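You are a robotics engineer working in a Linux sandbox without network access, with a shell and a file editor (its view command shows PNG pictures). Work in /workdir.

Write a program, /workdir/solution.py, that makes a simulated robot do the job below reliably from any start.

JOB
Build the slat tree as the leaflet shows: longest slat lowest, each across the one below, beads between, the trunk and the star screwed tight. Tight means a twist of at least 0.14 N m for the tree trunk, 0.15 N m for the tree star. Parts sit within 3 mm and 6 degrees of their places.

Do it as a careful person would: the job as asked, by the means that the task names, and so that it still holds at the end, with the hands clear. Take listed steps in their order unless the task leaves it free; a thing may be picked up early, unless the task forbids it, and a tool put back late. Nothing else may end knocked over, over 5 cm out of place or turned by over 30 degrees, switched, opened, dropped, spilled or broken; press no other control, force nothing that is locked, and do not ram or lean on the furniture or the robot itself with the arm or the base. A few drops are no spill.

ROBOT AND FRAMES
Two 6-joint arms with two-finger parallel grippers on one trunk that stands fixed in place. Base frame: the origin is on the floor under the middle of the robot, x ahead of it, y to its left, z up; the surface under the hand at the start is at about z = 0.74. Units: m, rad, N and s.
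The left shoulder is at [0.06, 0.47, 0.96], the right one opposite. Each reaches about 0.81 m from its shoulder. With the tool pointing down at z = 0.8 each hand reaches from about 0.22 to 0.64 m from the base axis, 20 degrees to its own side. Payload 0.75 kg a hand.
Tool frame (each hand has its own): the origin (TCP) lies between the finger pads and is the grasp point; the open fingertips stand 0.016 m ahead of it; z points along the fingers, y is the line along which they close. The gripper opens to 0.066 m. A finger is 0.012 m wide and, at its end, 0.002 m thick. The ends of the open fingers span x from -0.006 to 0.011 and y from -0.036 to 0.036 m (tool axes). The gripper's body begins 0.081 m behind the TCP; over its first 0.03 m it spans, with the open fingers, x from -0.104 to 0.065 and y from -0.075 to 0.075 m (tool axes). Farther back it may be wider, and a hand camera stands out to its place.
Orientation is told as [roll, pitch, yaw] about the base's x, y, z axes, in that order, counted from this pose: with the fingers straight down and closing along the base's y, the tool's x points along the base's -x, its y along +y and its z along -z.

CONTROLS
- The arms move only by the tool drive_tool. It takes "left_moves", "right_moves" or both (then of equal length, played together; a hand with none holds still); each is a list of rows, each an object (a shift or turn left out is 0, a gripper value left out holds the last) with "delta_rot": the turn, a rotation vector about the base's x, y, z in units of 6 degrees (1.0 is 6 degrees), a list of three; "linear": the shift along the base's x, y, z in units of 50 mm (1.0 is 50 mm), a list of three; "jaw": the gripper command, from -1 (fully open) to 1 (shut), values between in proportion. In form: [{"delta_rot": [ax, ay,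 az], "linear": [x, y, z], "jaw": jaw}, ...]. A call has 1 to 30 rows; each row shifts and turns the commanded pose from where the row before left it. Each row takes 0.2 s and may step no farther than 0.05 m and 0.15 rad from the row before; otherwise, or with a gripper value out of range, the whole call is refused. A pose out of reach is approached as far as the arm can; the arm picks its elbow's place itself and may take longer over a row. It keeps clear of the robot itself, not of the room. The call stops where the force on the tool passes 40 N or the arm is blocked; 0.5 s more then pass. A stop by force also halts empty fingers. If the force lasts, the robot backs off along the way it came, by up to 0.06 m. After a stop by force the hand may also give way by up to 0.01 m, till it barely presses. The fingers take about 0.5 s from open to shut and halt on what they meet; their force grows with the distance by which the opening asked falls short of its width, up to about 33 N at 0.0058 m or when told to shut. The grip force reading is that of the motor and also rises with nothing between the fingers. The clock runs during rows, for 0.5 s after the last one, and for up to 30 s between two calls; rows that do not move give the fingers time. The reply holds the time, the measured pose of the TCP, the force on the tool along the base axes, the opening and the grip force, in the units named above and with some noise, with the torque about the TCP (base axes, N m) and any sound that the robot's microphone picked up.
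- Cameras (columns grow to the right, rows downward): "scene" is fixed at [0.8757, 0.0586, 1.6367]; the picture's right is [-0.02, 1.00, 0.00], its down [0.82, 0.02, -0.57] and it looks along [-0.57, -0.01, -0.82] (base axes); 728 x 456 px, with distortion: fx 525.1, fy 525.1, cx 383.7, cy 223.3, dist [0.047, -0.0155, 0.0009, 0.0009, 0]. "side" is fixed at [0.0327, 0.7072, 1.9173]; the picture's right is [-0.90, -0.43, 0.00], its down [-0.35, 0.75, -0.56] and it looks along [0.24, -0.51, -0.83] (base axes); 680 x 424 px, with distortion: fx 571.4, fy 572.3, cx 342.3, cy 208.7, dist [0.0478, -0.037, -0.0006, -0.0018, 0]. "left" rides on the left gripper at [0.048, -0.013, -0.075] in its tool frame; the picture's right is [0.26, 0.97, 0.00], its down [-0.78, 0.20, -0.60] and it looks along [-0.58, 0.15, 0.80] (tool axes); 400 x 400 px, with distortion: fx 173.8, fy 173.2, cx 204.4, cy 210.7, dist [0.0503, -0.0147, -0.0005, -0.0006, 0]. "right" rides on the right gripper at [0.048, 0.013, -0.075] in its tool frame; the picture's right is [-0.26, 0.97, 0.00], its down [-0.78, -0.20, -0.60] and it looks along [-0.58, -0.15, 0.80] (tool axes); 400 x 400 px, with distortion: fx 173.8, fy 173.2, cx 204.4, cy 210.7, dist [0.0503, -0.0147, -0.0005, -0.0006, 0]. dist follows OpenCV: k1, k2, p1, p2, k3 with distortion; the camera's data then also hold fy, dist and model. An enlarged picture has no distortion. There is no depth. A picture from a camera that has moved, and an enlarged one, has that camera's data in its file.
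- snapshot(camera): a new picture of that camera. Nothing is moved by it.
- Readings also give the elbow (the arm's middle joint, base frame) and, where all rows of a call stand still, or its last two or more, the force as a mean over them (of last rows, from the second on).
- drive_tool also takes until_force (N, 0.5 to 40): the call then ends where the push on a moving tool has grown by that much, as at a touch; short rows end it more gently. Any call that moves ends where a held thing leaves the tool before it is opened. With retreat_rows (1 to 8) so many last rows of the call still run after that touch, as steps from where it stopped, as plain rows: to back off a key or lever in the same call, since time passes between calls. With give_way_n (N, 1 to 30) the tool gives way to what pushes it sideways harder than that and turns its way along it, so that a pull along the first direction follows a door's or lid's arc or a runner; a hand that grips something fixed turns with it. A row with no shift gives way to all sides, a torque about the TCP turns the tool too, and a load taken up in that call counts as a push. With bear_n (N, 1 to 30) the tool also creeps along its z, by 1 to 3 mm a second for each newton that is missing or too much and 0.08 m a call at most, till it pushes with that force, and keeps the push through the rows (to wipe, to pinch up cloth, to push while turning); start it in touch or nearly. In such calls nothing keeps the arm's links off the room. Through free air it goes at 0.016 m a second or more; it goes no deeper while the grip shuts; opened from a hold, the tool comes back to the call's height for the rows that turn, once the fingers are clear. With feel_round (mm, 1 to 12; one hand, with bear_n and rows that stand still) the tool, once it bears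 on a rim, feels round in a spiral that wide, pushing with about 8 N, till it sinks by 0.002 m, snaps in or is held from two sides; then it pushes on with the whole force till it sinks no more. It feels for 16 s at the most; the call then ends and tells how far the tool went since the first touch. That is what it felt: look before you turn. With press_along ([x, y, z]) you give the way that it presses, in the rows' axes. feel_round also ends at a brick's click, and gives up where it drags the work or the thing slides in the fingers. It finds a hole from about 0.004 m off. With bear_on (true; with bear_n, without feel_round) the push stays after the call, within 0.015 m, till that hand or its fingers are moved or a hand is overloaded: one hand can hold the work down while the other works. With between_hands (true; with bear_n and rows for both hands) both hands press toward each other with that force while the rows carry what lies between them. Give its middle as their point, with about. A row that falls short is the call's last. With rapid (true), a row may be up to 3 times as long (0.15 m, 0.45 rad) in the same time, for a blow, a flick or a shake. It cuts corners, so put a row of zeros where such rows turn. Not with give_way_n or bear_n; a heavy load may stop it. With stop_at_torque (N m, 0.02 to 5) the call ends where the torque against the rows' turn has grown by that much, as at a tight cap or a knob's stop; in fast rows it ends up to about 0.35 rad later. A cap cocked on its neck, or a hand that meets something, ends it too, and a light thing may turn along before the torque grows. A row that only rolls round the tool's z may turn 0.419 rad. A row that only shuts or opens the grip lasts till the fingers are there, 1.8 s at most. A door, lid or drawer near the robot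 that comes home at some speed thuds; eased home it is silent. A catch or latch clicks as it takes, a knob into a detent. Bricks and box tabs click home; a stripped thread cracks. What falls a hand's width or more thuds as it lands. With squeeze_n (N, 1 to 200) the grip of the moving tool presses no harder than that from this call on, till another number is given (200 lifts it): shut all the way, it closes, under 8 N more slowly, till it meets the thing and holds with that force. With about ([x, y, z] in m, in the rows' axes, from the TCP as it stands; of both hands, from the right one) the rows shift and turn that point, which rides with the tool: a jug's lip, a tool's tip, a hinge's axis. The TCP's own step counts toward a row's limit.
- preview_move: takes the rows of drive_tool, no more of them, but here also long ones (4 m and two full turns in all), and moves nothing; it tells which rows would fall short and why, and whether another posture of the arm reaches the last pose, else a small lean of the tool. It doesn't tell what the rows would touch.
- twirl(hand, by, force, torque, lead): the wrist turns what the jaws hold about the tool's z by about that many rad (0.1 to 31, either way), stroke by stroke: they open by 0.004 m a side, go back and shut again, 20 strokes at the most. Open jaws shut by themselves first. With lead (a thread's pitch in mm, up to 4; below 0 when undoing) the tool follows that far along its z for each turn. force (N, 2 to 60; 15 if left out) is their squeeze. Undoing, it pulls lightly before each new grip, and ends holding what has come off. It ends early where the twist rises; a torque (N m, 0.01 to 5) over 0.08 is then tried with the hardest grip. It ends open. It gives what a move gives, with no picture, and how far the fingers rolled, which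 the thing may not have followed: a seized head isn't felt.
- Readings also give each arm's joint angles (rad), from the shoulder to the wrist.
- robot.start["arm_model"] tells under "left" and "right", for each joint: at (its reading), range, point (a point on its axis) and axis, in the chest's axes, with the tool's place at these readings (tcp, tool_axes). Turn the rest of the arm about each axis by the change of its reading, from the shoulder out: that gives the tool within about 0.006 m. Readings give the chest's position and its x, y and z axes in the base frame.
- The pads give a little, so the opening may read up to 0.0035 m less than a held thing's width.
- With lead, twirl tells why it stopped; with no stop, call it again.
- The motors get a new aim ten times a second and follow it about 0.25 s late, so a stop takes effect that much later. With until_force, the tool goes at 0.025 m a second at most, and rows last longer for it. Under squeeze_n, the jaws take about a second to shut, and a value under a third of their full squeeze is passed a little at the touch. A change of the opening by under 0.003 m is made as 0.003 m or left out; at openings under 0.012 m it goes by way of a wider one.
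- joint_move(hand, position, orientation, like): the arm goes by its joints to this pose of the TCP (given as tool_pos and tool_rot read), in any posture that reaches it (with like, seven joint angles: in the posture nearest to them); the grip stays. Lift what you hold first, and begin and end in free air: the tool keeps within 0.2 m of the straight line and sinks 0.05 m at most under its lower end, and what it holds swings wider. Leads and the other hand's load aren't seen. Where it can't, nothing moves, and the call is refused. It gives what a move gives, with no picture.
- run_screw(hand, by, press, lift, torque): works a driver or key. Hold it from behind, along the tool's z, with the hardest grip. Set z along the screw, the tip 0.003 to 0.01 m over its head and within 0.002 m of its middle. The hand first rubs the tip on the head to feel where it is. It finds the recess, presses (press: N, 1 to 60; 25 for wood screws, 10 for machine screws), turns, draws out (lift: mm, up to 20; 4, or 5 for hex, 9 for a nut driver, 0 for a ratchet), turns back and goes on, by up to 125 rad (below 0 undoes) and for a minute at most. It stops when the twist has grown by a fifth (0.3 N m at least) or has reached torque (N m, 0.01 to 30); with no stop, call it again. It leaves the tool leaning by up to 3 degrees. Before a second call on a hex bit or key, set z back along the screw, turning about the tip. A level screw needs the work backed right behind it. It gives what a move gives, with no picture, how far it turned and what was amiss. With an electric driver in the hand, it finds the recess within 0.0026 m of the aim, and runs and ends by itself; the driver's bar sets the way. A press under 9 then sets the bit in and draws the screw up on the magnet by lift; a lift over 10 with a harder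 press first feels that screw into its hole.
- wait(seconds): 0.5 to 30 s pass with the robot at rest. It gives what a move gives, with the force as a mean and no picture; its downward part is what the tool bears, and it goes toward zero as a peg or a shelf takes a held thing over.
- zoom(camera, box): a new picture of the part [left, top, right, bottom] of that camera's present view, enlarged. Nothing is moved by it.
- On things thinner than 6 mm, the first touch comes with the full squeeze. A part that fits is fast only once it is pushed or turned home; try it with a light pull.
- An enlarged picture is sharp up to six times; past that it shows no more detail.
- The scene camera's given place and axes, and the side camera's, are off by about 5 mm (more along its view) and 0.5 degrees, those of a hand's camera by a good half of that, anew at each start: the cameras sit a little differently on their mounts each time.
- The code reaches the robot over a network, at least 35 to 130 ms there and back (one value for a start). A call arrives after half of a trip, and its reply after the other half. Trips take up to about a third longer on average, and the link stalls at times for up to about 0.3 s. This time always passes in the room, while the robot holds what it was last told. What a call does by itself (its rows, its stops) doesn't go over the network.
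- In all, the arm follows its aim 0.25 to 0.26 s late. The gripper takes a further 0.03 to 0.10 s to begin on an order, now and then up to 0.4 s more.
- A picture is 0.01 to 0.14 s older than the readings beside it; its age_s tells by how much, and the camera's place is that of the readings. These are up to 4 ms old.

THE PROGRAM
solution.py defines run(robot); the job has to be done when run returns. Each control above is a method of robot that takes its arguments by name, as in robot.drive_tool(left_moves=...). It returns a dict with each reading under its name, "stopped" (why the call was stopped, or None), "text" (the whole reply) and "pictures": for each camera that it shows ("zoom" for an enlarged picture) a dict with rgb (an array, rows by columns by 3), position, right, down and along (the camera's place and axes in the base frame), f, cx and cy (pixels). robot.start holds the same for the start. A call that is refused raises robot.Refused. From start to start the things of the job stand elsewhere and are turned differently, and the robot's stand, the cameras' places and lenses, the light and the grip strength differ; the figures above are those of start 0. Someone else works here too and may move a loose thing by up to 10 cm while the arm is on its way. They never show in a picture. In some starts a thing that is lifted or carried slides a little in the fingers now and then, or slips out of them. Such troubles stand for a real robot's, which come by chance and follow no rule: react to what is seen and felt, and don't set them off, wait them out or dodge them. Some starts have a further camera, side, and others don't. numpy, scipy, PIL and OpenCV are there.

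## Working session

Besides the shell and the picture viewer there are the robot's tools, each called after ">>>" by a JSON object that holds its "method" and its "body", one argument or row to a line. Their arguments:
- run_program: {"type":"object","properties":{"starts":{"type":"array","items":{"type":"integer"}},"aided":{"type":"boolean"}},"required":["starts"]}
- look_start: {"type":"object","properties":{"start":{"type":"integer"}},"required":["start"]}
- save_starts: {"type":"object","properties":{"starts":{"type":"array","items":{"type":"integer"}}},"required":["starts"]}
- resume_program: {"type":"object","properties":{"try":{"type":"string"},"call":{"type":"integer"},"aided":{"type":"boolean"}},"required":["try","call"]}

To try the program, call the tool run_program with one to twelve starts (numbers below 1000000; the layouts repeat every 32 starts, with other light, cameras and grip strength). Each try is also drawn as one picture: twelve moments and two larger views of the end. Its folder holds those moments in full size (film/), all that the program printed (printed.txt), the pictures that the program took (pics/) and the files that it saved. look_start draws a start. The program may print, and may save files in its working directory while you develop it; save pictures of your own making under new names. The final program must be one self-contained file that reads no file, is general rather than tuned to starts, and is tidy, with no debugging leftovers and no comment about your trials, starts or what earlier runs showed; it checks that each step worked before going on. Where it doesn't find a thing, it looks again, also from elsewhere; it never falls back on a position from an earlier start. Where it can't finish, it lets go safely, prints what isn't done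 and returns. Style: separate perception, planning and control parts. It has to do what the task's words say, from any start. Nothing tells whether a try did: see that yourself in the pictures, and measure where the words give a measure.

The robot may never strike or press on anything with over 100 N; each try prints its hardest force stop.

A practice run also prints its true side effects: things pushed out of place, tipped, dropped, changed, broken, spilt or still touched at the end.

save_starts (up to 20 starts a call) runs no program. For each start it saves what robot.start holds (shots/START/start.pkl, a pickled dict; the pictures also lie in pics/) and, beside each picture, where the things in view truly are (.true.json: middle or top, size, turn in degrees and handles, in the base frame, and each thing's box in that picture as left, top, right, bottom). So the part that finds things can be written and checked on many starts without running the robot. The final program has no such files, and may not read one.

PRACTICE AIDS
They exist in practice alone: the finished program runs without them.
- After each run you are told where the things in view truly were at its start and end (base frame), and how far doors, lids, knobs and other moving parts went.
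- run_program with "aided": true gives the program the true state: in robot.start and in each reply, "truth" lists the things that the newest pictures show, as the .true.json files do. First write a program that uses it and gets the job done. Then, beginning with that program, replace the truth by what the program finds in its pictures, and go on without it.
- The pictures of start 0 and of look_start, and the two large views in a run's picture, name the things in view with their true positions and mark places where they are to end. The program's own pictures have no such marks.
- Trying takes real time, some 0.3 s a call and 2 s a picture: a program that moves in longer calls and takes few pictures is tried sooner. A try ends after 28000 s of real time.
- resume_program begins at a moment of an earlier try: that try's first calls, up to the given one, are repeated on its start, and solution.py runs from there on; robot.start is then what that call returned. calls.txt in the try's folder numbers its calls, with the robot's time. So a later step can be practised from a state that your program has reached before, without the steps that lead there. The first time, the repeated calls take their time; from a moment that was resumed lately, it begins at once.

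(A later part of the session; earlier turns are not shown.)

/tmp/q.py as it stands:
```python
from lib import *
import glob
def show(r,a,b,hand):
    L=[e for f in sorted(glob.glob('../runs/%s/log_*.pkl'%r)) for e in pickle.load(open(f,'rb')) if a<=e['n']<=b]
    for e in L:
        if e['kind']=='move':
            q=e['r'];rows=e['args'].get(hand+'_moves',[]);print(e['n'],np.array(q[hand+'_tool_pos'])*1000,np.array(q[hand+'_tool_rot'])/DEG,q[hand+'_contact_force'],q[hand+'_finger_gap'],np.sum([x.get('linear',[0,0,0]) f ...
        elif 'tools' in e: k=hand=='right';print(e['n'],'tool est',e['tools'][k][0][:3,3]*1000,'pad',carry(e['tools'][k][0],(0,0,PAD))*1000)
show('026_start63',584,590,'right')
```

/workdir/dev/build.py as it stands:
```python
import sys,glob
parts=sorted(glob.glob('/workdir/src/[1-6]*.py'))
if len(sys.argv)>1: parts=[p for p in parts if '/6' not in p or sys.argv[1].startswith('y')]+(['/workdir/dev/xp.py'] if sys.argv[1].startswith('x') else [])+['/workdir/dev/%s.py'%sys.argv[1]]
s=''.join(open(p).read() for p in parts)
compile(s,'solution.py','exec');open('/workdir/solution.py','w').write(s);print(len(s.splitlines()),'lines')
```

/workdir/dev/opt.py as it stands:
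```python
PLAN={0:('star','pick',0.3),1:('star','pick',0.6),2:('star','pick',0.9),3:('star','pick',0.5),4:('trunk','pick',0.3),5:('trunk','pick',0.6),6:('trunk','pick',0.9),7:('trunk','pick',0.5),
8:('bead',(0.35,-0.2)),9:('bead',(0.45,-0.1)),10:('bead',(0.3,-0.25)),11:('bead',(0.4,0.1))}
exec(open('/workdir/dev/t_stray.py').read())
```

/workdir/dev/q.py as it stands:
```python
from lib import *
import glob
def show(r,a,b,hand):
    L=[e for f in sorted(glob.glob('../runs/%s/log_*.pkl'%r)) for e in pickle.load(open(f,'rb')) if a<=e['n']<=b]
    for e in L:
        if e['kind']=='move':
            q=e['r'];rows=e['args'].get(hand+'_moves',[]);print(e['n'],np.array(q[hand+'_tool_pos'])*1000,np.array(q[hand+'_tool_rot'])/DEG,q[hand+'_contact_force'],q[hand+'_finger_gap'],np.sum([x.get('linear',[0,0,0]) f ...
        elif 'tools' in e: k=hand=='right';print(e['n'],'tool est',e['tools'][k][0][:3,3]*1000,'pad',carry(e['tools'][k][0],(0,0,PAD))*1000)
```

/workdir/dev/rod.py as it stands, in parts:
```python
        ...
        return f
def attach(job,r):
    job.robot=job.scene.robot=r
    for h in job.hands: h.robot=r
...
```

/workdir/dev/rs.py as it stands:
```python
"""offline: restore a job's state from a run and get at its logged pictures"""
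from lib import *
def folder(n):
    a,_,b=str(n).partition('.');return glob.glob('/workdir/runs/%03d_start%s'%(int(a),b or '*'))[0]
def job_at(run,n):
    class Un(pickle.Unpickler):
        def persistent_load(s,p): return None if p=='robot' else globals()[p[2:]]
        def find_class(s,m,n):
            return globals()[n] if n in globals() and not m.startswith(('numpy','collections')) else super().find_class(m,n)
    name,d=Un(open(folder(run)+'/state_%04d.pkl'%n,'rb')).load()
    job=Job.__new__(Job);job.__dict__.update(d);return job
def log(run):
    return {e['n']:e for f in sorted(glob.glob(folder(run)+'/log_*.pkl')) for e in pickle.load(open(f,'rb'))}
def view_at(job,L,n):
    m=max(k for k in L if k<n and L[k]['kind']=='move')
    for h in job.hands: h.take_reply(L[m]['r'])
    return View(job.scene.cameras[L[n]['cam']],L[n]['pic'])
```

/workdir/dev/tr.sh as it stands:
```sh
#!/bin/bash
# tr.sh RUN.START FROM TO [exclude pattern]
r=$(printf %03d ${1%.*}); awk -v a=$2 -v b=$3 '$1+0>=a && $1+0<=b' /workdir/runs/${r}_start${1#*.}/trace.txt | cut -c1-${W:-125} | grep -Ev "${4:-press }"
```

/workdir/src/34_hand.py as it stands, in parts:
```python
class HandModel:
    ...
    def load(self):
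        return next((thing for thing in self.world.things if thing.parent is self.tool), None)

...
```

View /workdir/dev/a.png

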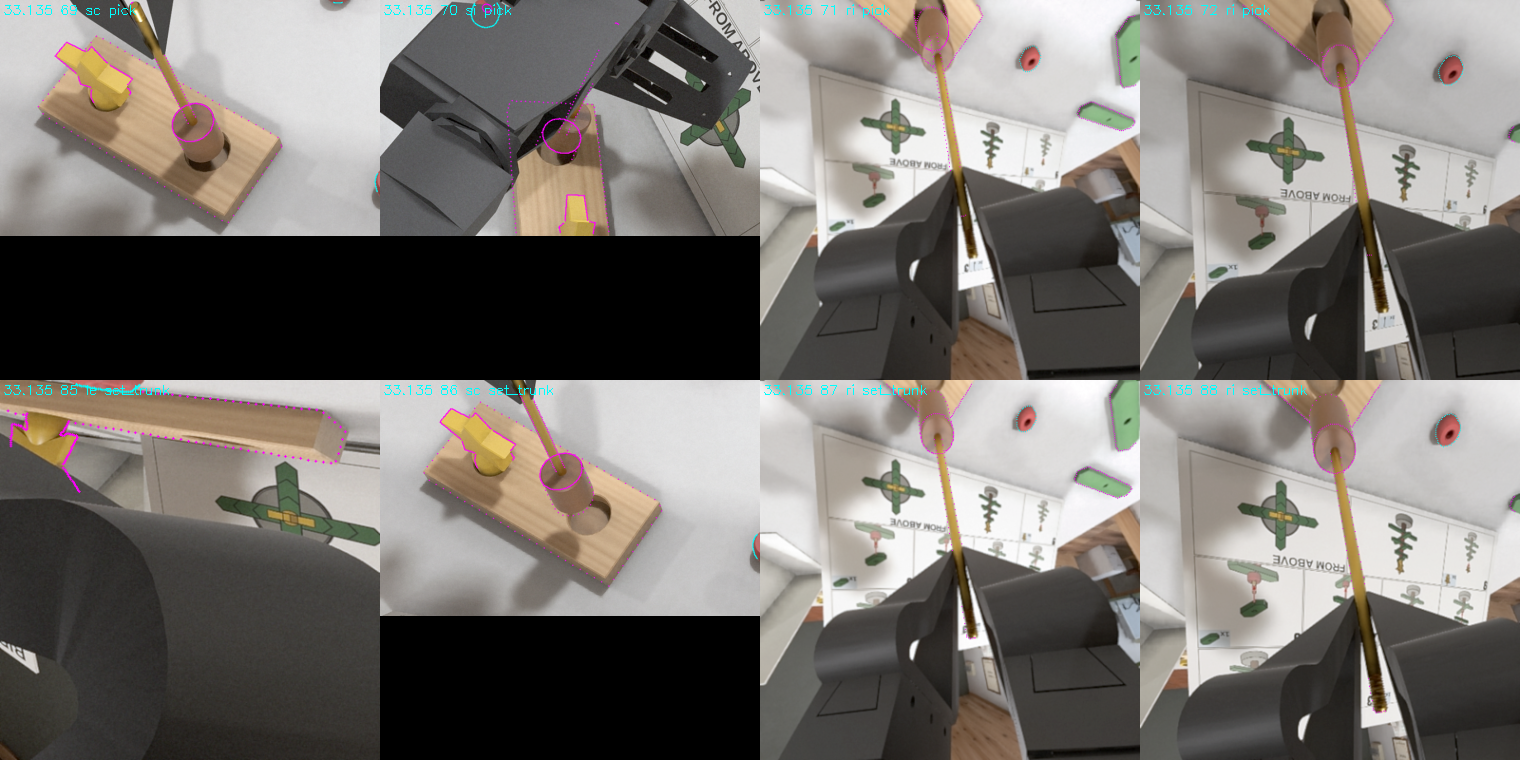

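```bash
cd /workdir/dev; sed -i "s/^def attach(job,r):/Thing.absences=0\ndef attach(job,r):/" rod.py; python rod.py 32 30 2>&1 | cut -c1-170; N=2 python rod.py 33 2>&1 | cut -c1-170 | grep -v "^033"
```

```text
032.122    [[0, 69], [0, -11], [0, -4], [0, 23]] moved 2.9 err [-5.9   3.21 -2.4 ]
032.123    [[0, 168], [0, 54], [0, 29], [0, 49]] moved 0.9 err [-8.3   0.26 -0.26]
032.124    [[186, 170], [31, 53], [-13, 15], [39, -18]] moved -0.1 err [3.99 3.54 0.69]
032.125    [[0, 111], [0, 23], [0, -2], [0, 34]] moved 0.0 err [-1.29  4.89  0.95]
032.126    [[101, 193], [53, 192], [49, 24], [22, 91]] moved -0.3 err [-2.56 -1.64  0.74]
032.127    [[0], [0], [0], [0]] moved 0.0 err [-2.27  2.8   0.43]
032.128    [[197], [47], [11], [43]] moved -0.1 err [-4.55  4.03  0.49]
032.129    [[0, 138], [0, 139], [0, 39], [0, 90]] moved 0.5 err [-1.96  3.33 -0.38]
032.130    [[160, 169], [20, 166], [-5, 23], [38, 113]] moved -0.1 err [-1.88  0.91  0.1 ]
032.131    [[0, 177], [0, 174], [0, 27], [0, 39]] moved 0.3 err [-4.15  0.83 -0.02]
032.132    [[0, 171], [0, 61], [0, 44], [0, 39]] moved 1.4 err [ 2.15  4.44 -1.17]
032.133    [[0, 189], [0, 182], [0, 51], [0, 30]] moved 1.1 err [-1.69  6.65 -0.57]
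030.110 diverged 68
030.111 diverged 160
030.112 diverged 151
030.113    [[-55, -64], [-47, -66], [-46, -70], [-40, -61]] moved 0.0 err [-4.64 -0.87  0.74]
030.114 diverged 147
030.115 diverged 119
030.116 diverged 122
030.117 diverged 120
030.118    [[0, 0], [0, 0], [0, 0], [0, 0]] moved 0.0 err [ 0.7  -1.77  0.13]
030.119    [[0, 0], [0, 0], [0, 0], [0, 0]] moved 0.0 err [-3.47  1.64  0.79]
030.120 diverged 94
030.121 diverged 95
   [[0, 146, 178], [-9, 35, 182], [-4, 29, 30], [-9, 64, 41]] moved -0.3 err [-3.54  1.98  0.51]
   [[-11, 197], [-16, 191], [-16, 32], [-21, 60]] moved 4.0 err [ 2.98 10.22 13.8 ]
   [[15, 167, 105], [1, 167, 106], [-13, -1, -5], [-23, 70, 23]] moved 0.5 err [-2.45 -0.94  0.93]
   [[201, 108], [203, 108], [-4, 11], [82, 57]] moved 0.2 err [-4.2   1.69  0.97]
   [[188, 136], [190, 136], [27, 25], [18, 26]] moved 0.1 err [-2.91 -1.4   0.49]
   [[-3, 194, 164], [-12, 194, 164], [-8, 32, 16], [-11, -23, 47]] moved 0.3 err [-6.79 -0.46  0.54]
   [[17, 189, 164], [-6, 189, 26], [-12, 15, 55], [-19, 38, 37]] moved 0.0 err [-3.31  1.04 -0.22]
   [[22, 165, 155], [-3, 51, 155], [-9, 43, 29], [-30, 38, 68]] moved 0.1 err [-2.4   1.58  0.14]
setback the base is not where it was
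   [[12, 197, 155], [12, 197, 74], [-1, 22, 37], [-20, 59, 73]] moved 0.1 err [-3.99  1.9  -0.16]
   [[13, 183, 170], [13, 33, 172], [-8, -10, 42], [-7, 40, 48]] moved 0.2 err [-7.06  1.35  0.05]
   [[0, 146, 163], [0, 36, 163], [0, 2, 19], [0, 48, 13]] moved -0.1 err [-3.77 -2.03  0.96]
```

```bash
cd /workdir; : > dev/opt.py; python dev/build.py y1
```

```text
2863 lines
```

>>> {"method": "run_program", "body": {
  "starts": [158,159,160,161,162,163,164,165,166,167,168,169],
  "aided": true
}}

```text
start 158: the program ran to its end; ended at 1361 s after 846 calls; force stops 0; side effects: none; picture: runs/037_start158/film.png
truly, at the start (base frame, m): cast stone base middle [0.373, -0.107, 0.758], turned 61.0 degrees; tree slat middle [0.359, 0.145, 0.745], turned -87.0 degrees; barrel bead middle [0.231, -0.136, 0.747], turned 36.0 degrees; tree slat middle [0.546, 0.086, 0.745], turned -82.0 degrees; barrel bead middle [0.474, -0.138, 0.747], turned -162.0 degrees; tree slat middle [0.242, 0.152, 0.745], turned 112.0 degrees; barrel bead middle [0.272, -0.148, 0.747], turned 180.0 degrees; tree slat middle [0.471, 0.189, 0.745], turned -95.0 degrees; barrel bead middle [0.36, -0.217, 0.747], turned -159.0 degrees; tree slat middle [0.308, 0.188, 0.745], turned -90.0 degrees; barrel bead middle [0.296, -0.356, 0.747], turned -178.0 degrees; tree slat middle [0.405, 0.177, 0.745], turned -91.0 degrees; tree trunk middle [0.483, -0.267, 0.838], turned 178.0 degrees; tree star middle [0.48, -0.347, 0.781], turned -92.0 degrees; trunk holder middle [0.482, -0.307, 0.748], turned -92.0 degrees
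truly, at the end (base frame, m): cast stone base middle [0.335, -0.042, 0.758], turned 54.0 degrees; tree slat middle [0.335, -0.041, 0.805], turned 157.0 degrees; barrel bead middle [0.335, -0.042, 0.844], turned 29.0 degrees; tree slat middle [0.335, -0.042, 0.831], turned -111.0 degrees; barrel bead middle [0.335, -0.041, 0.869], turned -154.0 degrees; tree slat middle [0.335, -0.041, 0.856], turned -23.0 degrees; barrel bead middle [0.335, -0.041, 0.818], turned -91.0 degrees; tree slat middle [0.335, -0.041, 0.882], turned -111.0 degrees; barrel bead middle [0.335, -0.042, 0.895], turned -150.0 degrees; tree slat middle [0.335, -0.041, 0.908], turned 158.0 degrees; barrel bead middle [0.335, -0.042, 0.921], turned 102.0 degrees; tree slat middle [0.335, -0.042, 0.934], turned 70.0 degrees; tree trunk middle [0.335, -0.042, 0.858], turned -18.0 degrees; tree star middle [0.335, -0.042, 0.973], turned -16.0 degrees; ring quarter middle [0.276, -0.485, 0.749], turned -92.0 degrees; trunk holder middle [0.48, -0.308, 0.748], turned -93.0 degrees
The tree is built.
calls 846 sim 1358 real 2485 cpu 94

start 159: the program ran to its end; ended at 1380 s after 860 calls; force stops 0; side effects: none; picture: runs/037_start159/film.png
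truly, at the start (base frame, m): cast stone base middle [0.565, 0.026, 0.758], turned -152.0 degrees; tree slat middle [0.519, 0.272, 0.745], turned -84.0 degrees; barrel bead middle [0.41, 0.034, 0.747], turned 159.0 degrees; tree slat middle [0.696, 0.229, 0.745], turned -76.0 degrees; barrel bead middle [0.533, -0.141, 0.747], turned 177.0 degrees; tree slat middle [0.383, 0.231, 0.745], turned -87.0 degrees; barrel bead middle [0.507, -0.092, 0.747], turned -171.0 degrees; tree slat middle [0.621, 0.273, 0.745], turned -92.0 degrees; barrel bead middle [0.517, -0.23, 0.747], turned -146.0 degrees; tree slat middle [0.459, 0.247, 0.745], turned -92.0 degrees; barrel bead middle [0.474, -0.24, 0.747], turned 178.0 degrees; tree slat middle [0.574, 0.282, 0.745], turned -94.0 degrees; tree trunk middle [0.642, -0.115, 0.838], turned 179.0 degrees; tree star middle [0.641, -0.195, 0.781], turned -91.0 degrees; ring quarter middle [0.426, -0.385, 0.749], turned -92.0 degrees; trunk holder middle [0.642, -0.155, 0.748], turned -91.0 degrees
truly, at the end (base frame, m): cast stone base middle [0.399, -0.093, 0.758], turned -173.0 degrees; tree slat middle [0.399, -0.093, 0.805], turned -115.0 degrees; barrel bead middle [0.398, -0.093, 0.844], turned 152.0 degrees; tree slat middle [0.399, -0.092, 0.831], turned -24.0 degrees; barrel bead middle [0.398, -0.093, 0.869], turned 167.0 degrees; tree slat middle [0.398, -0.093, 0.857], turned 66.0 degrees; barrel bead middle [0.399, -0.093, 0.818], turned -162.0 degrees; tree slat middle [0.398, -0.093, 0.882], turned -24.0 degrees; barrel bead middle [0.399, -0.093, 0.921], turned -135.0 degrees; tree slat middle [0.399, -0.093, 0.908], turned 65.0 degrees; barrel bead middle [0.399, -0.093, 0.895], turned -151.0 degrees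; tree slat middle [0.399, -0.093, 0.934], turned -23.0 degrees; tree trunk middle [0.399, -0.093, 0.858], turned -144.0 degrees; tree star middle [0.399, -0.093, 0.973], turned -35.0 degrees; ring quarter middle [0.426, -0.385, 0.749], turned -92.0 degrees; ring quarter middle [0.531, -0.385, 0.749], turned -88.0 degrees
The tree is built.
calls 860 sim 1376 real 2451 cpu 103

start 160: the program ran to its end; ended at 1324 s after 865 calls; force stops 0; side effects: none; picture: runs/037_start160/film.png
truly, at the start (base frame, m): cast stone base middle [0.321, 0.051, 0.758], turned -18.0 degrees; tree slat middle [0.409, 0.259, 0.745], turned -92.0 degrees; barrel bead middle [0.447, 0.049, 0.747], turned 112.0 degrees; tree slat middle [0.596, 0.254, 0.745], turned -97.0 degrees; barrel bead middle [0.337, -0.078, 0.747], turned 45.0 degrees; tree slat middle [0.293, 0.213, 0.745], turned -88.0 degrees; barrel bead middle [0.305, -0.151, 0.747], turned 150.0 degrees; tree slat middle [0.53, 0.166, 0.745], turned -81.0 degrees; barrel bead middle [0.438, -0.248, 0.747], turned -175.0 degrees; tree slat middle [0.358, 0.183, 0.745], turned -94.0 degrees; barrel bead middle [0.396, -0.268, 0.747], turned -148.0 degrees; tree slat middle [0.47, 0.27, 0.745], turned -71.0 degrees; tree trunk middle [0.513, -0.091, 0.838], turned 170.0 degrees; tree star middle [0.5, -0.17, 0.781], turned -100.0 degrees; trunk holder middle [0.507, -0.131, 0.748], turned -100.0 degrees; ring quarter middle [0.326, -0.385, 0.749], turned -92.0 degrees
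truly, at the end (base frame, m): cast stone base middle [0.338, -0.04, 0.758], turned -40.0 degrees; tree slat middle [0.338, -0.04, 0.805], turned 140.0 degrees; barrel bead middle [0.338, -0.041, 0.844], turned 126.0 degrees; tree slat middle [0.338, -0.041, 0.831], turned -129.0 degrees; barrel bead middle [0.338, -0.041, 0.921], turned 121.0 degrees; tree slat middle [0.338, -0.041, 0.857], turned 140.0 degrees; barrel bead middle [0.339, -0.04, 0.818], turned 166.0 degrees; tree slat middle [0.338, -0.04, 0.882], turned -130.0 degrees; barrel bead middle [0.338, -0.041, 0.869], turned -160.0 degrees; tree slat middle [0.338, -0.04, 0.908], turned 138.0 degrees; barrel bead middle [0.338, -0.04, 0.895], turned -141.0 degrees; tree slat middle [0.338, -0.041, 0.934], turned 51.0 degrees; tree trunk middle [0.338, -0.04, 0.858], turned -163.0 degrees; tree star middle [0.338, -0.04, 0.973], turned -17.0 degrees; ring quarter middle [0.326, -0.385, 0.749], turned -92.0 degrees; ring quarter middle [0.431, -0.385, 0.749], turned -88.0 degrees
The tree is built.
calls 865 sim 1321 real 2508 cpu 111

start 161: the program ran to its end; ended at 1456 s after 945 calls; force stops 0; side effects: none; picture: runs/037_start161/film.png
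truly, at the start (base frame, m): cast stone base middle [0.48, -0.001, 0.758], turned -13.0 degrees; tree slat middle [0.366, 0.242, 0.745], turned -88.0 degrees; barrel bead middle [0.322, -0.067, 0.747], turned -98.0 degrees; tree slat middle [0.535, 0.252, 0.745], turned -98.0 degrees; barrel bead middle [0.389, -0.077, 0.747], turned 170.0 degrees; tree slat middle [0.258, 0.13, 0.745], turned -90.0 degrees; barrel bead middle [0.428, -0.242, 0.747], turned -169.0 degrees; tree slat middle [0.466, 0.242, 0.745], turned -88.0 degrees; barrel bead middle [0.332, -0.129, 0.747], turned -171.0 degrees; tree slat middle [0.289, 0.291, 0.745], turned -61.0 degrees; barrel bead middle [0.353, -0.201, 0.747], turned -115.0 degrees; tree slat middle [0.413, 0.223, 0.745], turned -98.0 degrees; tree trunk middle [0.501, -0.162, 0.838], turned -175.0 degrees; tree star middle [0.507, -0.241, 0.781], turned -85.0 degrees; trunk holder middle [0.504, -0.201, 0.748], turned -85.0 degrees; ring quarter middle [0.381, -0.385, 0.749], turned -88.0 degrees
truly, at the end (base frame, m): cast stone base middle [0.315, -0.039, 0.758], turned -40.0 degrees; tree slat middle [0.314, -0.039, 0.805], turned 137.0 degrees; barrel bead middle [0.315, -0.039, 0.895], turned -110.0 degrees; tree slat middle [0.315, -0.039, 0.831], turned 47.0 degrees; barrel bead middle [0.315, -0.039, 0.921], turned -106.0 degrees; tree slat middle [0.314, -0.04, 0.856], turned 136.0 degrees; barrel bead middle [0.315, -0.04, 0.869], turned -150.0 degrees; tree slat middle [0.314, -0.04, 0.882], turned 46.0 degrees; barrel bead middle [0.315, -0.039, 0.818], turned -151.0 degrees; tree slat middle [0.315, -0.039, 0.908], turned 136.0 degrees; barrel bead middle [0.315, -0.04, 0.844], turned -80.0 degrees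; tree slat middle [0.315, -0.039, 0.934], turned 47.0 degrees; tree trunk middle [0.315, -0.039, 0.858], turned -152.0 degrees; tree star middle [0.315, -0.039, 0.973], turned -26.0 degrees; ring quarter middle [0.276, -0.385, 0.749], turned -92.0 degrees; ring quarter middle [0.381, -0.385, 0.749], turned -88.0 degrees
To thread slat 3: the slat slipped out of the left hand
The tree is built.
calls 945 sim 1453 real 2632 cpu 119

start 162: the program ran to its end; ended at 1401 s after 900 calls; force stops 0; side effects: none; picture: runs/037_start162/film.png
truly, at the start (base frame, m): cast stone base middle [0.414, -0.03, 0.758], turned -77.0 degrees; tree slat middle [0.31, 0.209, 0.745], turned -91.0 degrees; barrel bead middle [0.221, -0.105, 0.747], turned 161.0 degrees; tree slat middle [0.51, 0.198, 0.745], turned -87.0 degrees; barrel bead middle [0.274, -0.142, 0.747], turned -155.0 degrees; tree slat middle [0.19, 0.157, 0.745], turned -92.0 degrees; barrel bead middle [0.373, -0.269, 0.747], turned 34.0 degrees; tree slat middle [0.421, 0.24, 0.745], turned -96.0 degrees; barrel bead middle [0.33, -0.148, 0.747], turned -151.0 degrees; tree slat middle [0.238, 0.198, 0.745], turned -85.0 degrees; barrel bead middle [0.242, -0.227, 0.747], turned -97.0 degrees; tree slat middle [0.398, 0.106, 0.745], turned -120.0 degrees; tree trunk middle [0.446, -0.194, 0.838], turned -160.0 degrees; tree star middle [0.474, -0.269, 0.781], turned -70.0 degrees; trunk holder middle [0.46, -0.232, 0.748], turned -70.0 degrees; ring quarter middle [0.331, -0.435, 0.749], turned -88.0 degrees
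truly, at the end (base frame, m): cast stone base middle [0.338, -0.042, 0.758], turned -63.0 degrees; tree slat middle [0.338, -0.043, 0.805], turned 138.0 degrees; barrel bead middle [0.338, -0.043, 0.921], turned -152.0 degrees; tree slat middle [0.338, -0.043, 0.831], turned -133.0 degrees; barrel bead middle [0.338, -0.042, 0.844], turned 164.0 degrees; tree slat middle [0.338, -0.042, 0.857], turned 137.0 degrees; barrel bead middle [0.338, -0.043, 0.895], turned 58.0 degrees; tree slat middle [0.338, -0.043, 0.882], turned 48.0 degrees; barrel bead middle [0.338, -0.043, 0.818], turned -136.0 degrees; tree slat middle [0.338, -0.043, 0.908], turned 138.0 degrees; barrel bead middle [0.337, -0.042, 0.869], turned -162.0 degrees; tree slat middle [0.338, -0.043, 0.934], turned -134.0 degrees; tree trunk middle [0.338, -0.042, 0.858], turned 8.0 degrees; tree star middle [0.338, -0.042, 0.973], turned -27.0 degrees; ring quarter middle [0.226, -0.435, 0.749], turned -92.0 degrees; ring quarter middle [0.331, -0.435, 0.749], turned -88.0 degrees
To thread slat 3: the slat was out of reach
The tree is built.
calls 900 sim 1397 real 2672 cpu 112

start 163: the program ran to its end; ended at 1489 s after 972 calls; force stops 0; side effects: none; picture: runs/037_start163/film.png
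truly, at the start (base frame, m): cast stone base middle [0.437, 0.06, 0.758], turned -148.0 degrees; tree slat middle [0.413, 0.256, 0.745], turned -92.0 degrees; barrel bead middle [0.406, -0.038, 0.747], turned -168.0 degrees; tree slat middle [0.595, 0.14, 0.745], turned -104.0 degrees; barrel bead middle [0.29, -0.062, 0.747], turned 147.0 degrees; tree slat middle [0.278, 0.199, 0.745], turned -100.0 degrees; barrel bead middle [0.467, -0.058, 0.747], turned 175.0 degrees; tree slat middle [0.53, 0.25, 0.745], turned -91.0 degrees; barrel bead middle [0.426, -0.112, 0.747], turned 146.0 degrees; tree slat middle [0.339, 0.256, 0.745], turned -87.0 degrees; barrel bead middle [0.46, -0.241, 0.747], turned -53.0 degrees; tree slat middle [0.472, 0.247, 0.745], turned -59.0 degrees; tree trunk middle [0.556, -0.157, 0.838], turned 178.0 degrees; tree star middle [0.553, -0.237, 0.781], turned -92.0 degrees; trunk holder middle [0.554, -0.197, 0.748], turned -92.0 degrees; ring quarter middle [0.431, -0.385, 0.749], turned -88.0 degrees
truly, at the end (base frame, m): cast stone base middle [0.314, -0.03, 0.758], turned -174.0 degrees; tree slat middle [0.313, -0.03, 0.805], turned 135.0 degrees; barrel bead middle [0.314, -0.029, 0.921], turned 158.0 degrees; tree slat middle [0.314, -0.029, 0.831], turned -135.0 degrees; barrel bead middle [0.314, -0.029, 0.895], turned 161.0 degrees; tree slat middle [0.313, -0.029, 0.856], turned 136.0 degrees; barrel bead middle [0.314, -0.029, 0.844], turned 166.0 degrees; tree slat middle [0.314, -0.029, 0.882], turned 45.0 degrees; barrel bead middle [0.314, -0.029, 0.818], turned -180.0 degrees; tree slat middle [0.314, -0.029, 0.908], turned 133.0 degrees; barrel bead middle [0.313, -0.029, 0.869], turned -40.0 degrees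; tree slat middle [0.314, -0.029, 0.934], turned 43.0 degrees; tree trunk middle [0.314, -0.03, 0.858], turned -173.0 degrees; tree star middle [0.314, -0.03, 0.973], turned -33.0 degrees; ring quarter middle [0.326, -0.385, 0.749], turned -92.0 degrees; ring quarter middle [0.431, -0.385, 0.749], turned -88.0 degrees
The tree is built.
calls 972 sim 1486 real 2624 cpu 124

start 164: the program ran to its end; ended at 1359 s after 863 calls; force stops 0; side effects: none; picture: runs/037_start164/film.png
truly, at the start (base frame, m): cast stone base middle [0.308, -0.024, 0.758], turned -102.0 degrees; tree slat middle [0.408, 0.215, 0.745], turned -88.0 degrees; barrel bead middle [0.398, -0.036, 0.747], turned 55.0 degrees; tree slat middle [0.575, 0.282, 0.745], turned -88.0 degrees; barrel bead middle [0.443, -0.066, 0.747], turned 45.0 degrees; tree slat middle [0.285, 0.181, 0.745], turned -94.0 degrees; barrel bead middle [0.428, -0.111, 0.747], turned 146.0 degrees; tree slat middle [0.532, 0.273, 0.745], turned -91.0 degrees; barrel bead middle [0.395, -0.223, 0.747], turned -170.0 degrees; tree slat middle [0.337, 0.202, 0.745], turned -91.0 degrees; barrel bead middle [0.408, -0.163, 0.747], turned -161.0 degrees; tree slat middle [0.453, 0.259, 0.745], turned -91.0 degrees; tree trunk middle [0.519, -0.098, 0.838], turned -157.0 degrees; tree star middle [0.55, -0.171, 0.781], turned -67.0 degrees; trunk holder middle [0.535, -0.134, 0.748], turned -67.0 degrees; ring quarter middle [0.326, -0.385, 0.749], turned -92.0 degrees
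truly, at the end (base frame, m): cast stone base middle [0.315, -0.023, 0.758], turned -105.0 degrees; tree slat middle [0.315, -0.022, 0.805], turned -37.0 degrees; barrel bead middle [0.315, -0.022, 0.921], turned 3.0 degrees; tree slat middle [0.315, -0.022, 0.831], turned -125.0 degrees; barrel bead middle [0.315, -0.022, 0.818], turned 79.0 degrees; tree slat middle [0.315, -0.022, 0.856], turned 144.0 degrees; barrel bead middle [0.315, -0.022, 0.844], turned 168.0 degrees; tree slat middle [0.315, -0.022, 0.882], turned 54.0 degrees; barrel bead middle [0.315, -0.022, 0.895], turned -149.0 degrees; tree slat middle [0.315, -0.022, 0.908], turned 144.0 degrees; barrel bead middle [0.315, -0.022, 0.869], turned -145.0 degrees; tree slat middle [0.315, -0.022, 0.934], turned 54.0 degrees; tree trunk middle [0.315, -0.023, 0.858], turned -138.0 degrees; tree star middle [0.315, -0.023, 0.973], turned -29.0 degrees; ring quarter middle [0.326, -0.385, 0.749], turned -92.0 degrees; ring quarter middle [0.431, -0.385, 0.749], turned -88.0 degrees
The tree is built.
calls 863 sim 1357 real 2571 cpu 98

start 165: the program ran to its end; ended at 1622 s after 980 calls; force stops 0; side effects: none; picture: runs/037_start165/film.png
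truly, at the start (base frame, m): cast stone base middle [0.391, 0.109, 0.758], turned 140.0 degrees; tree slat middle [0.369, 0.332, 0.745], turned -94.0 degrees; barrel bead middle [0.271, 0.012, 0.747], turned 168.0 degrees; tree slat middle [0.526, 0.356, 0.745], turned -86.0 degrees; barrel bead middle [0.395, -0.025, 0.747], turned -154.0 degrees; tree slat middle [0.253, 0.225, 0.745], turned -85.0 degrees; barrel bead middle [0.3, -0.066, 0.747], turned 156.0 degrees; tree slat middle [0.47, 0.363, 0.745], turned -86.0 degrees; barrel bead middle [0.334, -0.005, 0.747], turned -21.0 degrees; tree slat middle [0.311, 0.305, 0.745], turned -97.0 degrees; barrel bead middle [0.242, -0.097, 0.747], turned -148.0 degrees; tree slat middle [0.434, 0.233, 0.745], turned -115.0 degrees; tree trunk middle [0.493, -0.059, 0.838], turned 168.0 degrees; tree star middle [0.476, -0.138, 0.781], turned -102.0 degrees; trunk holder middle [0.484, -0.098, 0.748], turned -102.0 degrees; ring quarter middle [0.381, -0.285, 0.749], turned -88.0 degrees
truly, at the end (base frame, m): cast stone base middle [0.343, -0.074, 0.758], turned 129.0 degrees; tree slat middle [0.344, -0.074, 0.805], turned 161.0 degrees; barrel bead middle [0.344, -0.074, 0.818], turned 179.0 degrees; tree slat middle [0.343, -0.074, 0.831], turned 72.0 degrees; barrel bead middle [0.343, -0.074, 0.869], turned -165.0 degrees; tree slat middle [0.343, -0.074, 0.857], turned 161.0 degrees; barrel bead middle [0.343, -0.074, 0.844], turned -149.0 degrees; tree slat middle [0.343, -0.074, 0.882], turned 72.0 degrees; barrel bead middle [0.343, -0.074, 0.895], turned -42.0 degrees; tree slat middle [0.343, -0.074, 0.908], turned 162.0 degrees; barrel bead middle [0.343, -0.074, 0.921], turned 87.0 degrees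; tree slat middle [0.343, -0.074, 0.934], turned 72.0 degrees; tree trunk middle [0.343, -0.074, 0.858], turned -156.0 degrees; tree star middle [0.343, -0.074, 0.973], turned 2.0 degrees; ring quarter middle [0.488, -0.482, 0.749], turned -67.0 degrees; ring quarter middle [0.381, -0.285, 0.749], turned -88.0 degrees
The tree is built.
calls 980 sim 1618 real 2803 cpu 123

start 166: the program ran to its end; ended at 1455 s after 911 calls; force stops 0; side effects: none; picture: runs/037_start166/film.png
truly, at the start (base frame, m): cast stone base middle [0.409, 0.044, 0.758], turned -100.0 degrees; tree slat middle [0.369, 0.256, 0.745], turned -94.0 degrees; barrel bead middle [0.28, 0.02, 0.747], turned 147.0 degrees; tree slat middle [0.526, 0.269, 0.745], turned -92.0 degrees; barrel bead middle [0.384, -0.11, 0.747], turned 178.0 degrees; tree slat middle [0.228, 0.24, 0.745], turned -92.0 degrees; barrel bead middle [0.281, -0.128, 0.747], turned -151.0 degrees; tree slat middle [0.475, 0.239, 0.745], turned -90.0 degrees; barrel bead middle [0.365, -0.223, 0.747], turned 150.0 degrees; tree slat middle [0.294, 0.149, 0.745], turned -103.0 degrees; barrel bead middle [0.354, -0.267, 0.747], turned 144.0 degrees; tree slat middle [0.424, 0.257, 0.745], turned -81.0 degrees; tree trunk middle [0.442, -0.125, 0.838], turned -177.0 degrees; tree star middle [0.446, -0.205, 0.781], turned -87.0 degrees; trunk holder middle [0.444, -0.165, 0.748], turned -87.0 degrees; ring quarter middle [0.381, -0.385, 0.749], turned -88.0 degrees
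truly, at the end (base frame, m): cast stone base middle [0.333, -0.036, 0.758], turned -121.0 degrees; tree slat middle [0.333, -0.036, 0.805], turned 138.0 degrees; barrel bead middle [0.333, -0.036, 0.921], turned -144.0 degrees; tree slat middle [0.333, -0.037, 0.831], turned -131.0 degrees; barrel bead middle [0.332, -0.036, 0.895], turned 78.0 degrees; tree slat middle [0.333, -0.036, 0.857], turned 138.0 degrees; barrel bead middle [0.333, -0.036, 0.818], turned -106.0 degrees; tree slat middle [0.332, -0.036, 0.882], turned 48.0 degrees; barrel bead middle [0.333, -0.036, 0.844], turned -167.0 degrees; tree slat middle [0.332, -0.036, 0.908], turned 137.0 degrees; barrel bead middle [0.332, -0.036, 0.869], turned -175.0 degrees; tree slat middle [0.333, -0.036, 0.934], turned 46.0 degrees; tree trunk middle [0.333, -0.036, 0.858], turned -164.0 degrees; tree star middle [0.333, -0.036, 0.973], turned -29.0 degrees; ring quarter middle [0.276, -0.385, 0.749], turned -92.0 degrees; ring quarter middle [0.381, -0.385, 0.749], turned -88.0 degrees
To thread slat 2: the slat is not where it was
The tree is built.
calls 911 sim 1453 real 2524 cpu 118

start 167: the program ran to its end; ended at 1288 s after 803 calls; force stops 0; side effects: none; picture: runs/037_start167/film.png
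truly, at the start (base frame, m): cast stone base middle [0.439, 0.083, 0.758], turned -100.0 degrees; tree slat middle [0.466, 0.25, 0.745], turned -89.0 degrees; barrel bead middle [0.477, -0.071, 0.747], turned -161.0 degrees; tree slat middle [0.652, 0.226, 0.745], turned -92.0 degrees; barrel bead middle [0.613, -0.008, 0.747], turned -44.0 degrees; tree slat middle [0.339, 0.239, 0.745], turned -87.0 degrees; barrel bead middle [0.456, -0.148, 0.747], turned -42.0 degrees; tree slat middle [0.575, 0.128, 0.745], turned -113.0 degrees; barrel bead middle [0.47, -0.217, 0.747], turned 165.0 degrees; tree slat middle [0.395, 0.236, 0.745], turned 75.0 degrees; barrel bead middle [0.33, -0.204, 0.747], turned 92.0 degrees; tree slat middle [0.549, 0.238, 0.745], turned -84.0 degrees; tree trunk middle [0.61, -0.127, 0.838], turned 158.0 degrees; tree star middle [0.58, -0.201, 0.781], turned -112.0 degrees; trunk holder middle [0.595, -0.164, 0.748], turned -112.0 degrees; ring quarter middle [0.376, -0.385, 0.749], turned -92.0 degrees
truly, at the end (base frame, m): cast stone base middle [0.355, -0.061, 0.758], turned -116.0 degrees; tree slat middle [0.355, -0.061, 0.805], turned 153.0 degrees; barrel bead middle [0.355, -0.061, 0.818], turned 174.0 degrees; tree slat middle [0.355, -0.061, 0.831], turned -116.0 degrees; barrel bead middle [0.355, -0.061, 0.921], turned -37.0 degrees; tree slat middle [0.355, -0.061, 0.856], turned 151.0 degrees; barrel bead middle [0.355, -0.061, 0.844], turned -33.0 degrees; tree slat middle [0.355, -0.061, 0.882], turned -118.0 degrees; barrel bead middle [0.356, -0.061, 0.895], turned 168.0 degrees; tree slat middle [0.355, -0.061, 0.908], turned -30.0 degrees; barrel bead middle [0.355, -0.061, 0.869], turned 77.0 degrees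; tree slat middle [0.355, -0.061, 0.934], turned -119.0 degrees; tree trunk middle [0.355, -0.061, 0.858], turned -178.0 degrees; tree star middle [0.355, -0.061, 0.973], turned -30.0 degrees; ring quarter middle [0.376, -0.385, 0.749], turned -92.0 degrees; ring quarter middle [0.481, -0.385, 0.749], turned -88.0 degrees
The tree is built.
calls 803 sim 1285 real 2426 cpu 90

start 168: the program ran to its end; ended at 1414 s after 868 calls; force stops 0; side effects: none; picture: runs/037_start168/film.png
truly, at the start (base frame, m): cast stone base middle [0.399, -0.002, 0.758], turned -12.0 degrees; tree slat middle [0.357, 0.207, 0.745], turned -86.0 degrees; barrel bead middle [0.298, -0.037, 0.747], turned -57.0 degrees; tree slat middle [0.554, 0.145, 0.745], turned -88.0 degrees; barrel bead middle [0.438, -0.162, 0.747], turned -169.0 degrees; tree slat middle [0.258, 0.109, 0.745], turned 89.0 degrees; barrel bead middle [0.41, -0.261, 0.747], turned 173.0 degrees; tree slat middle [0.487, 0.132, 0.745], turned -93.0 degrees; barrel bead middle [0.249, -0.199, 0.747], turned 159.0 degrees; tree slat middle [0.309, 0.2, 0.745], turned -87.0 degrees; barrel bead middle [0.397, -0.316, 0.747], turned -170.0 degrees; tree slat middle [0.427, 0.187, 0.745], turned -85.0 degrees; tree trunk middle [0.52, -0.07, 0.838], turned -175.0 degrees; tree star middle [0.527, -0.149, 0.781], turned -85.0 degrees; trunk holder middle [0.523, -0.11, 0.748], turned -85.0 degrees; ring quarter middle [0.276, -0.435, 0.749], turned -92.0 degrees
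truly, at the end (base frame, m): cast stone base middle [0.366, -0.067, 0.758], turned -20.0 degrees; tree slat middle [0.366, -0.067, 0.805], turned 148.0 degrees; barrel bead middle [0.365, -0.067, 0.921], turned -62.0 degrees; tree slat middle [0.366, -0.067, 0.831], turned -121.0 degrees; barrel bead middle [0.365, -0.068, 0.818], turned -160.0 degrees; tree slat middle [0.365, -0.068, 0.857], turned -32.0 degrees; barrel bead middle [0.365, -0.068, 0.869], turned -149.0 degrees; tree slat middle [0.365, -0.068, 0.882], turned -121.0 degrees; barrel bead middle [0.365, -0.068, 0.844], turned 39.0 degrees; tree slat middle [0.365, -0.067, 0.908], turned 148.0 degrees; barrel bead middle [0.365, -0.067, 0.895], turned -151.0 degrees; tree slat middle [0.365, -0.067, 0.934], turned 59.0 degrees; tree trunk middle [0.366, -0.067, 0.858], turned -171.0 degrees; tree star middle [0.366, -0.067, 0.973], turned -25.0 degrees; ring quarter middle [0.276, -0.435, 0.749], turned -92.0 degrees; ring quarter middle [0.381, -0.435, 0.749], turned -88.0 degrees
The tree is built.
calls 868 sim 1410 real 2538 cpu 105

start 169: the program ran to its end; ended at 1499 s after 923 calls; force stops 0; side effects: none; picture: runs/037_start169/film.png
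truly, at the start (base frame, m): cast stone base middle [0.493, 0.083, 0.758], turned -164.0 degrees; tree slat middle [0.429, 0.275, 0.745], turned -89.0 degrees; barrel bead middle [0.347, -0.023, 0.747], turned -178.0 degrees; tree slat middle [0.594, 0.312, 0.745], turned -84.0 degrees; barrel bead middle [0.429, -0.039, 0.747], turned 167.0 degrees; tree slat middle [0.304, 0.296, 0.745], turned -83.0 degrees; barrel bead middle [0.286, -0.071, 0.747], turned -167.0 degrees; tree slat middle [0.529, 0.343, 0.745], turned -84.0 degrees; barrel bead middle [0.422, -0.179, 0.747], turned 160.0 degrees; tree slat middle [0.366, 0.268, 0.745], turned -79.0 degrees; barrel bead middle [0.329, -0.163, 0.747], turned 178.0 degrees; tree slat middle [0.472, 0.278, 0.745], turned -92.0 degrees; tree trunk middle [0.549, -0.064, 0.838], turned -178.0 degrees; tree star middle [0.552, -0.144, 0.781], turned -88.0 degrees; trunk holder middle [0.551, -0.104, 0.748], turned -88.0 degrees; ring quarter middle [0.326, -0.335, 0.749], turned -92.0 degrees
truly, at the end (base frame, m): cast stone base middle [0.381, -0.092, 0.758], turned 160.0 degrees; tree slat middle [0.38, -0.092, 0.805], turned 80.0 degrees; barrel bead middle [0.381, -0.091, 0.921], turned 154.0 degrees; tree slat middle [0.381, -0.092, 0.831], turned -11.0 degrees; barrel bead middle [0.381, -0.091, 0.895], turned 107.0 degrees; tree slat middle [0.38, -0.092, 0.857], turned 79.0 degrees; barrel bead middle [0.38, -0.092, 0.844], turned -159.0 degrees; tree slat middle [0.381, -0.091, 0.882], turned 168.0 degrees; barrel bead middle [0.38, -0.092, 0.818], turned -134.0 degrees; tree slat middle [0.381, -0.091, 0.908], turned 78.0 degrees; barrel bead middle [0.381, -0.091, 0.869], turned -176.0 degrees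; tree slat middle [0.381, -0.091, 0.934], turned 173.0 degrees; tree trunk middle [0.381, -0.092, 0.858], turned -168.0 degrees; tree star middle [0.381, -0.092, 0.973], turned -54.0 degrees; ring quarter middle [0.326, -0.335, 0.749], turned -92.0 degrees; ring quarter middle [0.431, -0.335, 0.749], turned -88.0 degrees
The tree is built.
calls 923 sim 1495 real 2514 cpu 104
```

```bash
cd /workdir; rm -rf runs/037_*/pics; cat dev/ang.py; cd dev; python ang.py 37; cd ..; grep -nE "measure_slats|square|set_star|screw_star|check_|stroke" runs/037_start169/trace.txt | cut -c1-150 | tail -42
```

```text
from q import *
import sys,re
def angs(t):
    s=sorted([x for x in t if x['name']=='tree slat' and x['centre'][2]>.79],key=lambda x:x['centre'][2])
    if len(s)==6: return np.array([(x['yaw']-s[0]['yaw']+45)%90-45 for x in s[1:]]).astype(int)
for r in sys.argv[1:]:
  for d in sorted(glob.glob('../runs/%03d_*'%int(r))):
    T=open(d+'/trace.txt').read();m=re.search(r'(\d+) +\d+ +set_star',T)
    if not m: continue
    n0=int(m[1]);fs=sorted(glob.glob(d+'/log_*.pkl'))[(n0-10)//120:]
    L=[e for f in fs for e in pickle.load(open(f,'rb')) if e['kind']=='pic' and e.get('truth') and e['n']>n0-8]
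    A=[(e['n'],angs(e['truth'])) for e in L];A=[a for a in A if a[1] is not None]
    if not A: continue
    ms=re.findall(r'measure_slats (.*)',T)
    top=[];[top.append(a[-1]) for n,a in A if not top or top[-1]!=a[-1]]
    print(d[-11:],A[0][1],A[-1][1],'est',ms[-1],'top',*top)
37_start158 [1 0 2 1 1] [2 0 2 1 3] est [-1.7  0.4 -1.9 -0.  -3.3] top 1 2 3 2 3 4 3
37_start159 [0 1 1 1 2] [1 1 1 0 2] est [-0.9 -0.7 -0.1  0.2 -1.4] top 2 3 4 3 2
37_start160 [1 0 1 0 2] [ 1  0  0 -2  1] est [-1.4  0.6 -0.8  2.4 -2. ] top 2 3 2 3 2 1
37_start161 [ 0 -2 -1 -1  1] [ 0 -1 -1 -1  0] est [ 0.5  1.6  0.3  1.4 -0.7] top 1 0 1 2 0
37_start162 [ 0 -1  1  2  3] [-1 -1  0  0 -2] est [ 0.5  0.9 -0.9  0.2  2. ] top 3 2 1 -1 -2
37_start163 [-1  0  0  0  1] [ 0  1  0 -2 -2] est [-0.1 -0.7  0.3  2.5 -0.6] top 1 0 -2
37_start164 [2 1 1 1 2] [2 1 1 1 1] est [-1.7 -0.2  0.2 -0.1 -0.3] top 2 3 2 1
37_start165 [1 0 1 2 3] [1 0 1 1 1] est [-1.   0.1 -0.4 -0.4 -0.3] top 3 2 3 2 1
37_start166 [ 0 -1  0  0  0] [ 1  0  0 -1 -2] est [-0.5  0.6  0.6  0.7  0.9] top 0 1 -2
37_start167 [ 1 -1  0 -1  2] [ 1 -2 -1 -3 -2] est [-1.   1.9  0.6  1.6  0.4] top 2 1 2 1 -2
37_start168 [1 0 0 0 2] [1 0 1 0 1] est [-0.9  0.6  0.   0.4 -1. ] top 2 1 2 1
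37_start169 [-1 -1 -2 -1  1] [-1 -1 -2 -2  3] est [ 1.3  0.4  1.8  0.  -3.6] top 1 0 4 5 4 5 3
627: 795  1263  check_slats
632: 797  1263   measure_slats [ 1.4  0.7  1.1  1.  -0.4]
633: 797  1263  set_star
667: 848  1351   stroke (False, -0.01, 'q6 2.50', 'z 179.0')
668: 848  1351  screw_star
676: 857  1369   stroke (False, 0.01, 'q6 2.40', 'z 177.8')
686: 866  1386   stroke (False, -0.02, 'q6 2.40', 'z 177.5')
694: 874  1402   stroke (False, 0.03, 'q6 2.40', 'z 176.8')
702: 882  1418   stroke (False, -0.04, 'q6 2.41', 'z 176.1')
710: 891  1435   stroke (False, -0.01, 'q6 2.40', 'z 175.5')
718: 899  1451   stroke (False, -0.03, 'q6 2.40', 'z 174.9')
731: 911  1474   stroke (True, 0.07, 'q6 1.75', 'z 174.3')
732: 911  1474  check_tree
740: 919  1495   check_slats
753: 923  1495    measure_slats [ 1.3  0.4  1.8  0.  -3.6]
```

```bash
cd /workdir/dev; cat > ser.py <<'E'
from q import *
import sys
r,s=sys.argv[1].split('.');d='../runs/%03d_start%s'%(int(r),s);n0=int(sys.argv[2])
L=[e for f in sorted(glob.glob(d+'/log_*.pkl'))[(n0-10)//120:] for e in pickle.load(open(f,'rb')) if e['kind']=='pic' and e.get('truth') and e['n']>=n0]
last=None
for e in L:
    t=e['truth'];S=sorted([x for x in t if x['name']=='tree slat' and x['centre'][2]>.79],key=lambda x:x['centre'][2])
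    o=([int(x['yaw']) for x in S],[(x['name'][-4:],int(x['yaw']),round(x['centre'][2],3)) for x in t if x['name'] in('cast stone base','tree star')])
    if o!=last: print(e['n'],e['cam'][:2],e['tag'],*o)
    last=o
E
python ser.py 37.169 794; cd ..; W=140 dev/tr.sh 37.169 828 866 "again"
```

```text
794 ri add_layer [82, -9, 81, 170, 81, 173] [('base', 162, 0.758), ('star', -87, 0.781)]
810 ri pick [82, -9, 81, 170, 81, 173] [('base', 162, 0.758), ('star', -59, 0.819)]
813 ri thread [82, -9, 81, 170, 81, 173] [('base', 162, 0.758), ('star', 1, 1.023)]
814 ri thread [82, -9, 81, 170, 81, 173] [('base', 162, 0.758), ('star', 1, 1.022)]
817 le thread [82, -9, 81, 170, 81, 173] [('base', 162, 0.758), ('star', 0, 0.997)]
821 le thread [82, -9, 81, 170, 81, 173] [('base', 162, 0.758), ('star', 0, 0.993)]
828 ri thread [82, -9, 81, 170, 81, 173] [('base', 162, 0.759), ('star', 0, 0.977)]
837 le hold_down [82, -9, 81, 170, 81, 173] [('base', 162, 0.758), ('star', 0, 0.978)]
850 ri regrip [77, -15, 76, 165, 76, 167] [('base', 156, 0.758), ('star', 83, 0.977)]
859 ri regrip [77, -14, 76, 165, 77, 171] [('base', 157, 0.758), ('star', -91, 0.976)]
868 ri regrip [77, -14, 76, 166, 77, 172] [('base', 157, 0.758), ('star', 89, 0.976)]
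876 ri regrip [78, -14, 77, 166, 77, 172] [('base', 157, 0.758), ('star', -91, 0.975)]
884 ri regrip [78, -13, 77, 167, 78, 173] [('base', 158, 0.758), ('star', 88, 0.975)]
893 ri regrip [79, -12, 78, 168, 79, 174] [('base', 159, 0.758), ('star', -92, 0.974)]
901 ri regrip [80, -11, 79, 169, 80, 175] [('base', 160, 0.758), ('star', 89, 0.974)]
918 sc locate_tree [80, -11, 79, 168, 78, 173] [('base', 160, 0.758), ('star', -54, 0.973)]
 829  1311    . riz 0.0mm 0.0deg sl7 st9 0.3s
 829  1311    . lez 0.2mm 0.0deg sl9 sl9 be9 st7 0.2s
 829  1311    enter (True, '[-0.1 -0.6 -7.5]')
 830  1313    press right [-0. -0. -3.] lag [ 0.1 -0.4 -1.4] z 943.7
 831  1314    press right [-0. -0. -3.] lag [-0.  -0.4 -4.4] z 943.7
 832  1316    press right [-0. -0. -3.] lag [ 0.2 -0.2 -7.4] z 943.7
 833  1317    press right [-0. -0. -3.] lag [  0.4  -0.1 -10.5] z 943.8
 833  1317   hold_down left base -0.913 0.977
 837  1327    . le 1.2mm 0.2deg ho9 ba8 sl8 sl9 sl9 sl0? sl8 sl5? st8 tr9 0.9s
 838  1327    . lez 0.2mm 0.0deg HO4 ba6 sl9 tr9 0.2s
 842  1336    press left [ -2.2   2.9 -12. ] lag [ -3.4   5.2 -11.5] z 781.6
 843  1339    press left [ -2.2   2.9 -12. ] lag [ -5.9  11.  -23.1] z 781.1
 844  1339    . le 0.3mm 0.2deg ho9 ba8 sl9 sl9 sl2? be3? 0.5s
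 845  1339    . lez 0.0mm 0.0deg ba9 0.1s
 847  1350   roll 4.84 False 0.03 q6 2.49
 848  1351   stroke (False, -0.01, 'q6 2.50', 'z 179.0')
 848  1351  screw_star
 848  1351   regrip G(right star lean0 off0 c0.00) base 3.14
 850  1353    . ri 0.3mm 0.1deg ho9 ba8 sl9 sl8 sl9 sl9 sl9 sl9 st7 0.4s
 851  1356    roll -3.14 False -0.03 q6 -0.64
 852  1356    . ri 0.5mm 0.1deg ho9 ba9 sl9 sl8 sl9 sl9 sl9 sl9 st9 0.3s
 854  1359    holds (True, 0.0111)
 855  1361   press right [ -0.   0. -10.] lag [  0.    0.1 -10. ] z 991.5
 856  1367   roll 3.05 False 0.07 q6 2.40
 857  1369   stroke (False, 0.01, 'q6 2.40', 'z 177.8')
 857  1369   regrip G(right star lean0 off0 c0.00) base 3.14
 859  1370    . ri 0.6mm 0.1deg ho9 ba8 sl9 sl9 sl9 SL5 sl9 sl9 st7 0.6s
 859  1370      REFIT slat65 0.8mm 3.3deg
 860  1373    roll -3.14 False -0.07 q6 -0.74
 861  1373    . ri 0.6mm 0.1deg ho9 ba8 sl9 sl8 sl9 sl9 sl9 sl9 st9 0.3s
 863  1376    holds (True, 0.0111)
 864  1378   press right [ -0.   0. -10.] lag [-0.1 -0.2 -9.8] z 989.4
 865  1385   roll 3.14 False 0.07 q6 2.39
 866  1386   stroke (False, -0.02, 'q6 2.40', 'z 177.5')
 866  1386   regrip G(right star lean0 off0 c0.00) base 3.14
```

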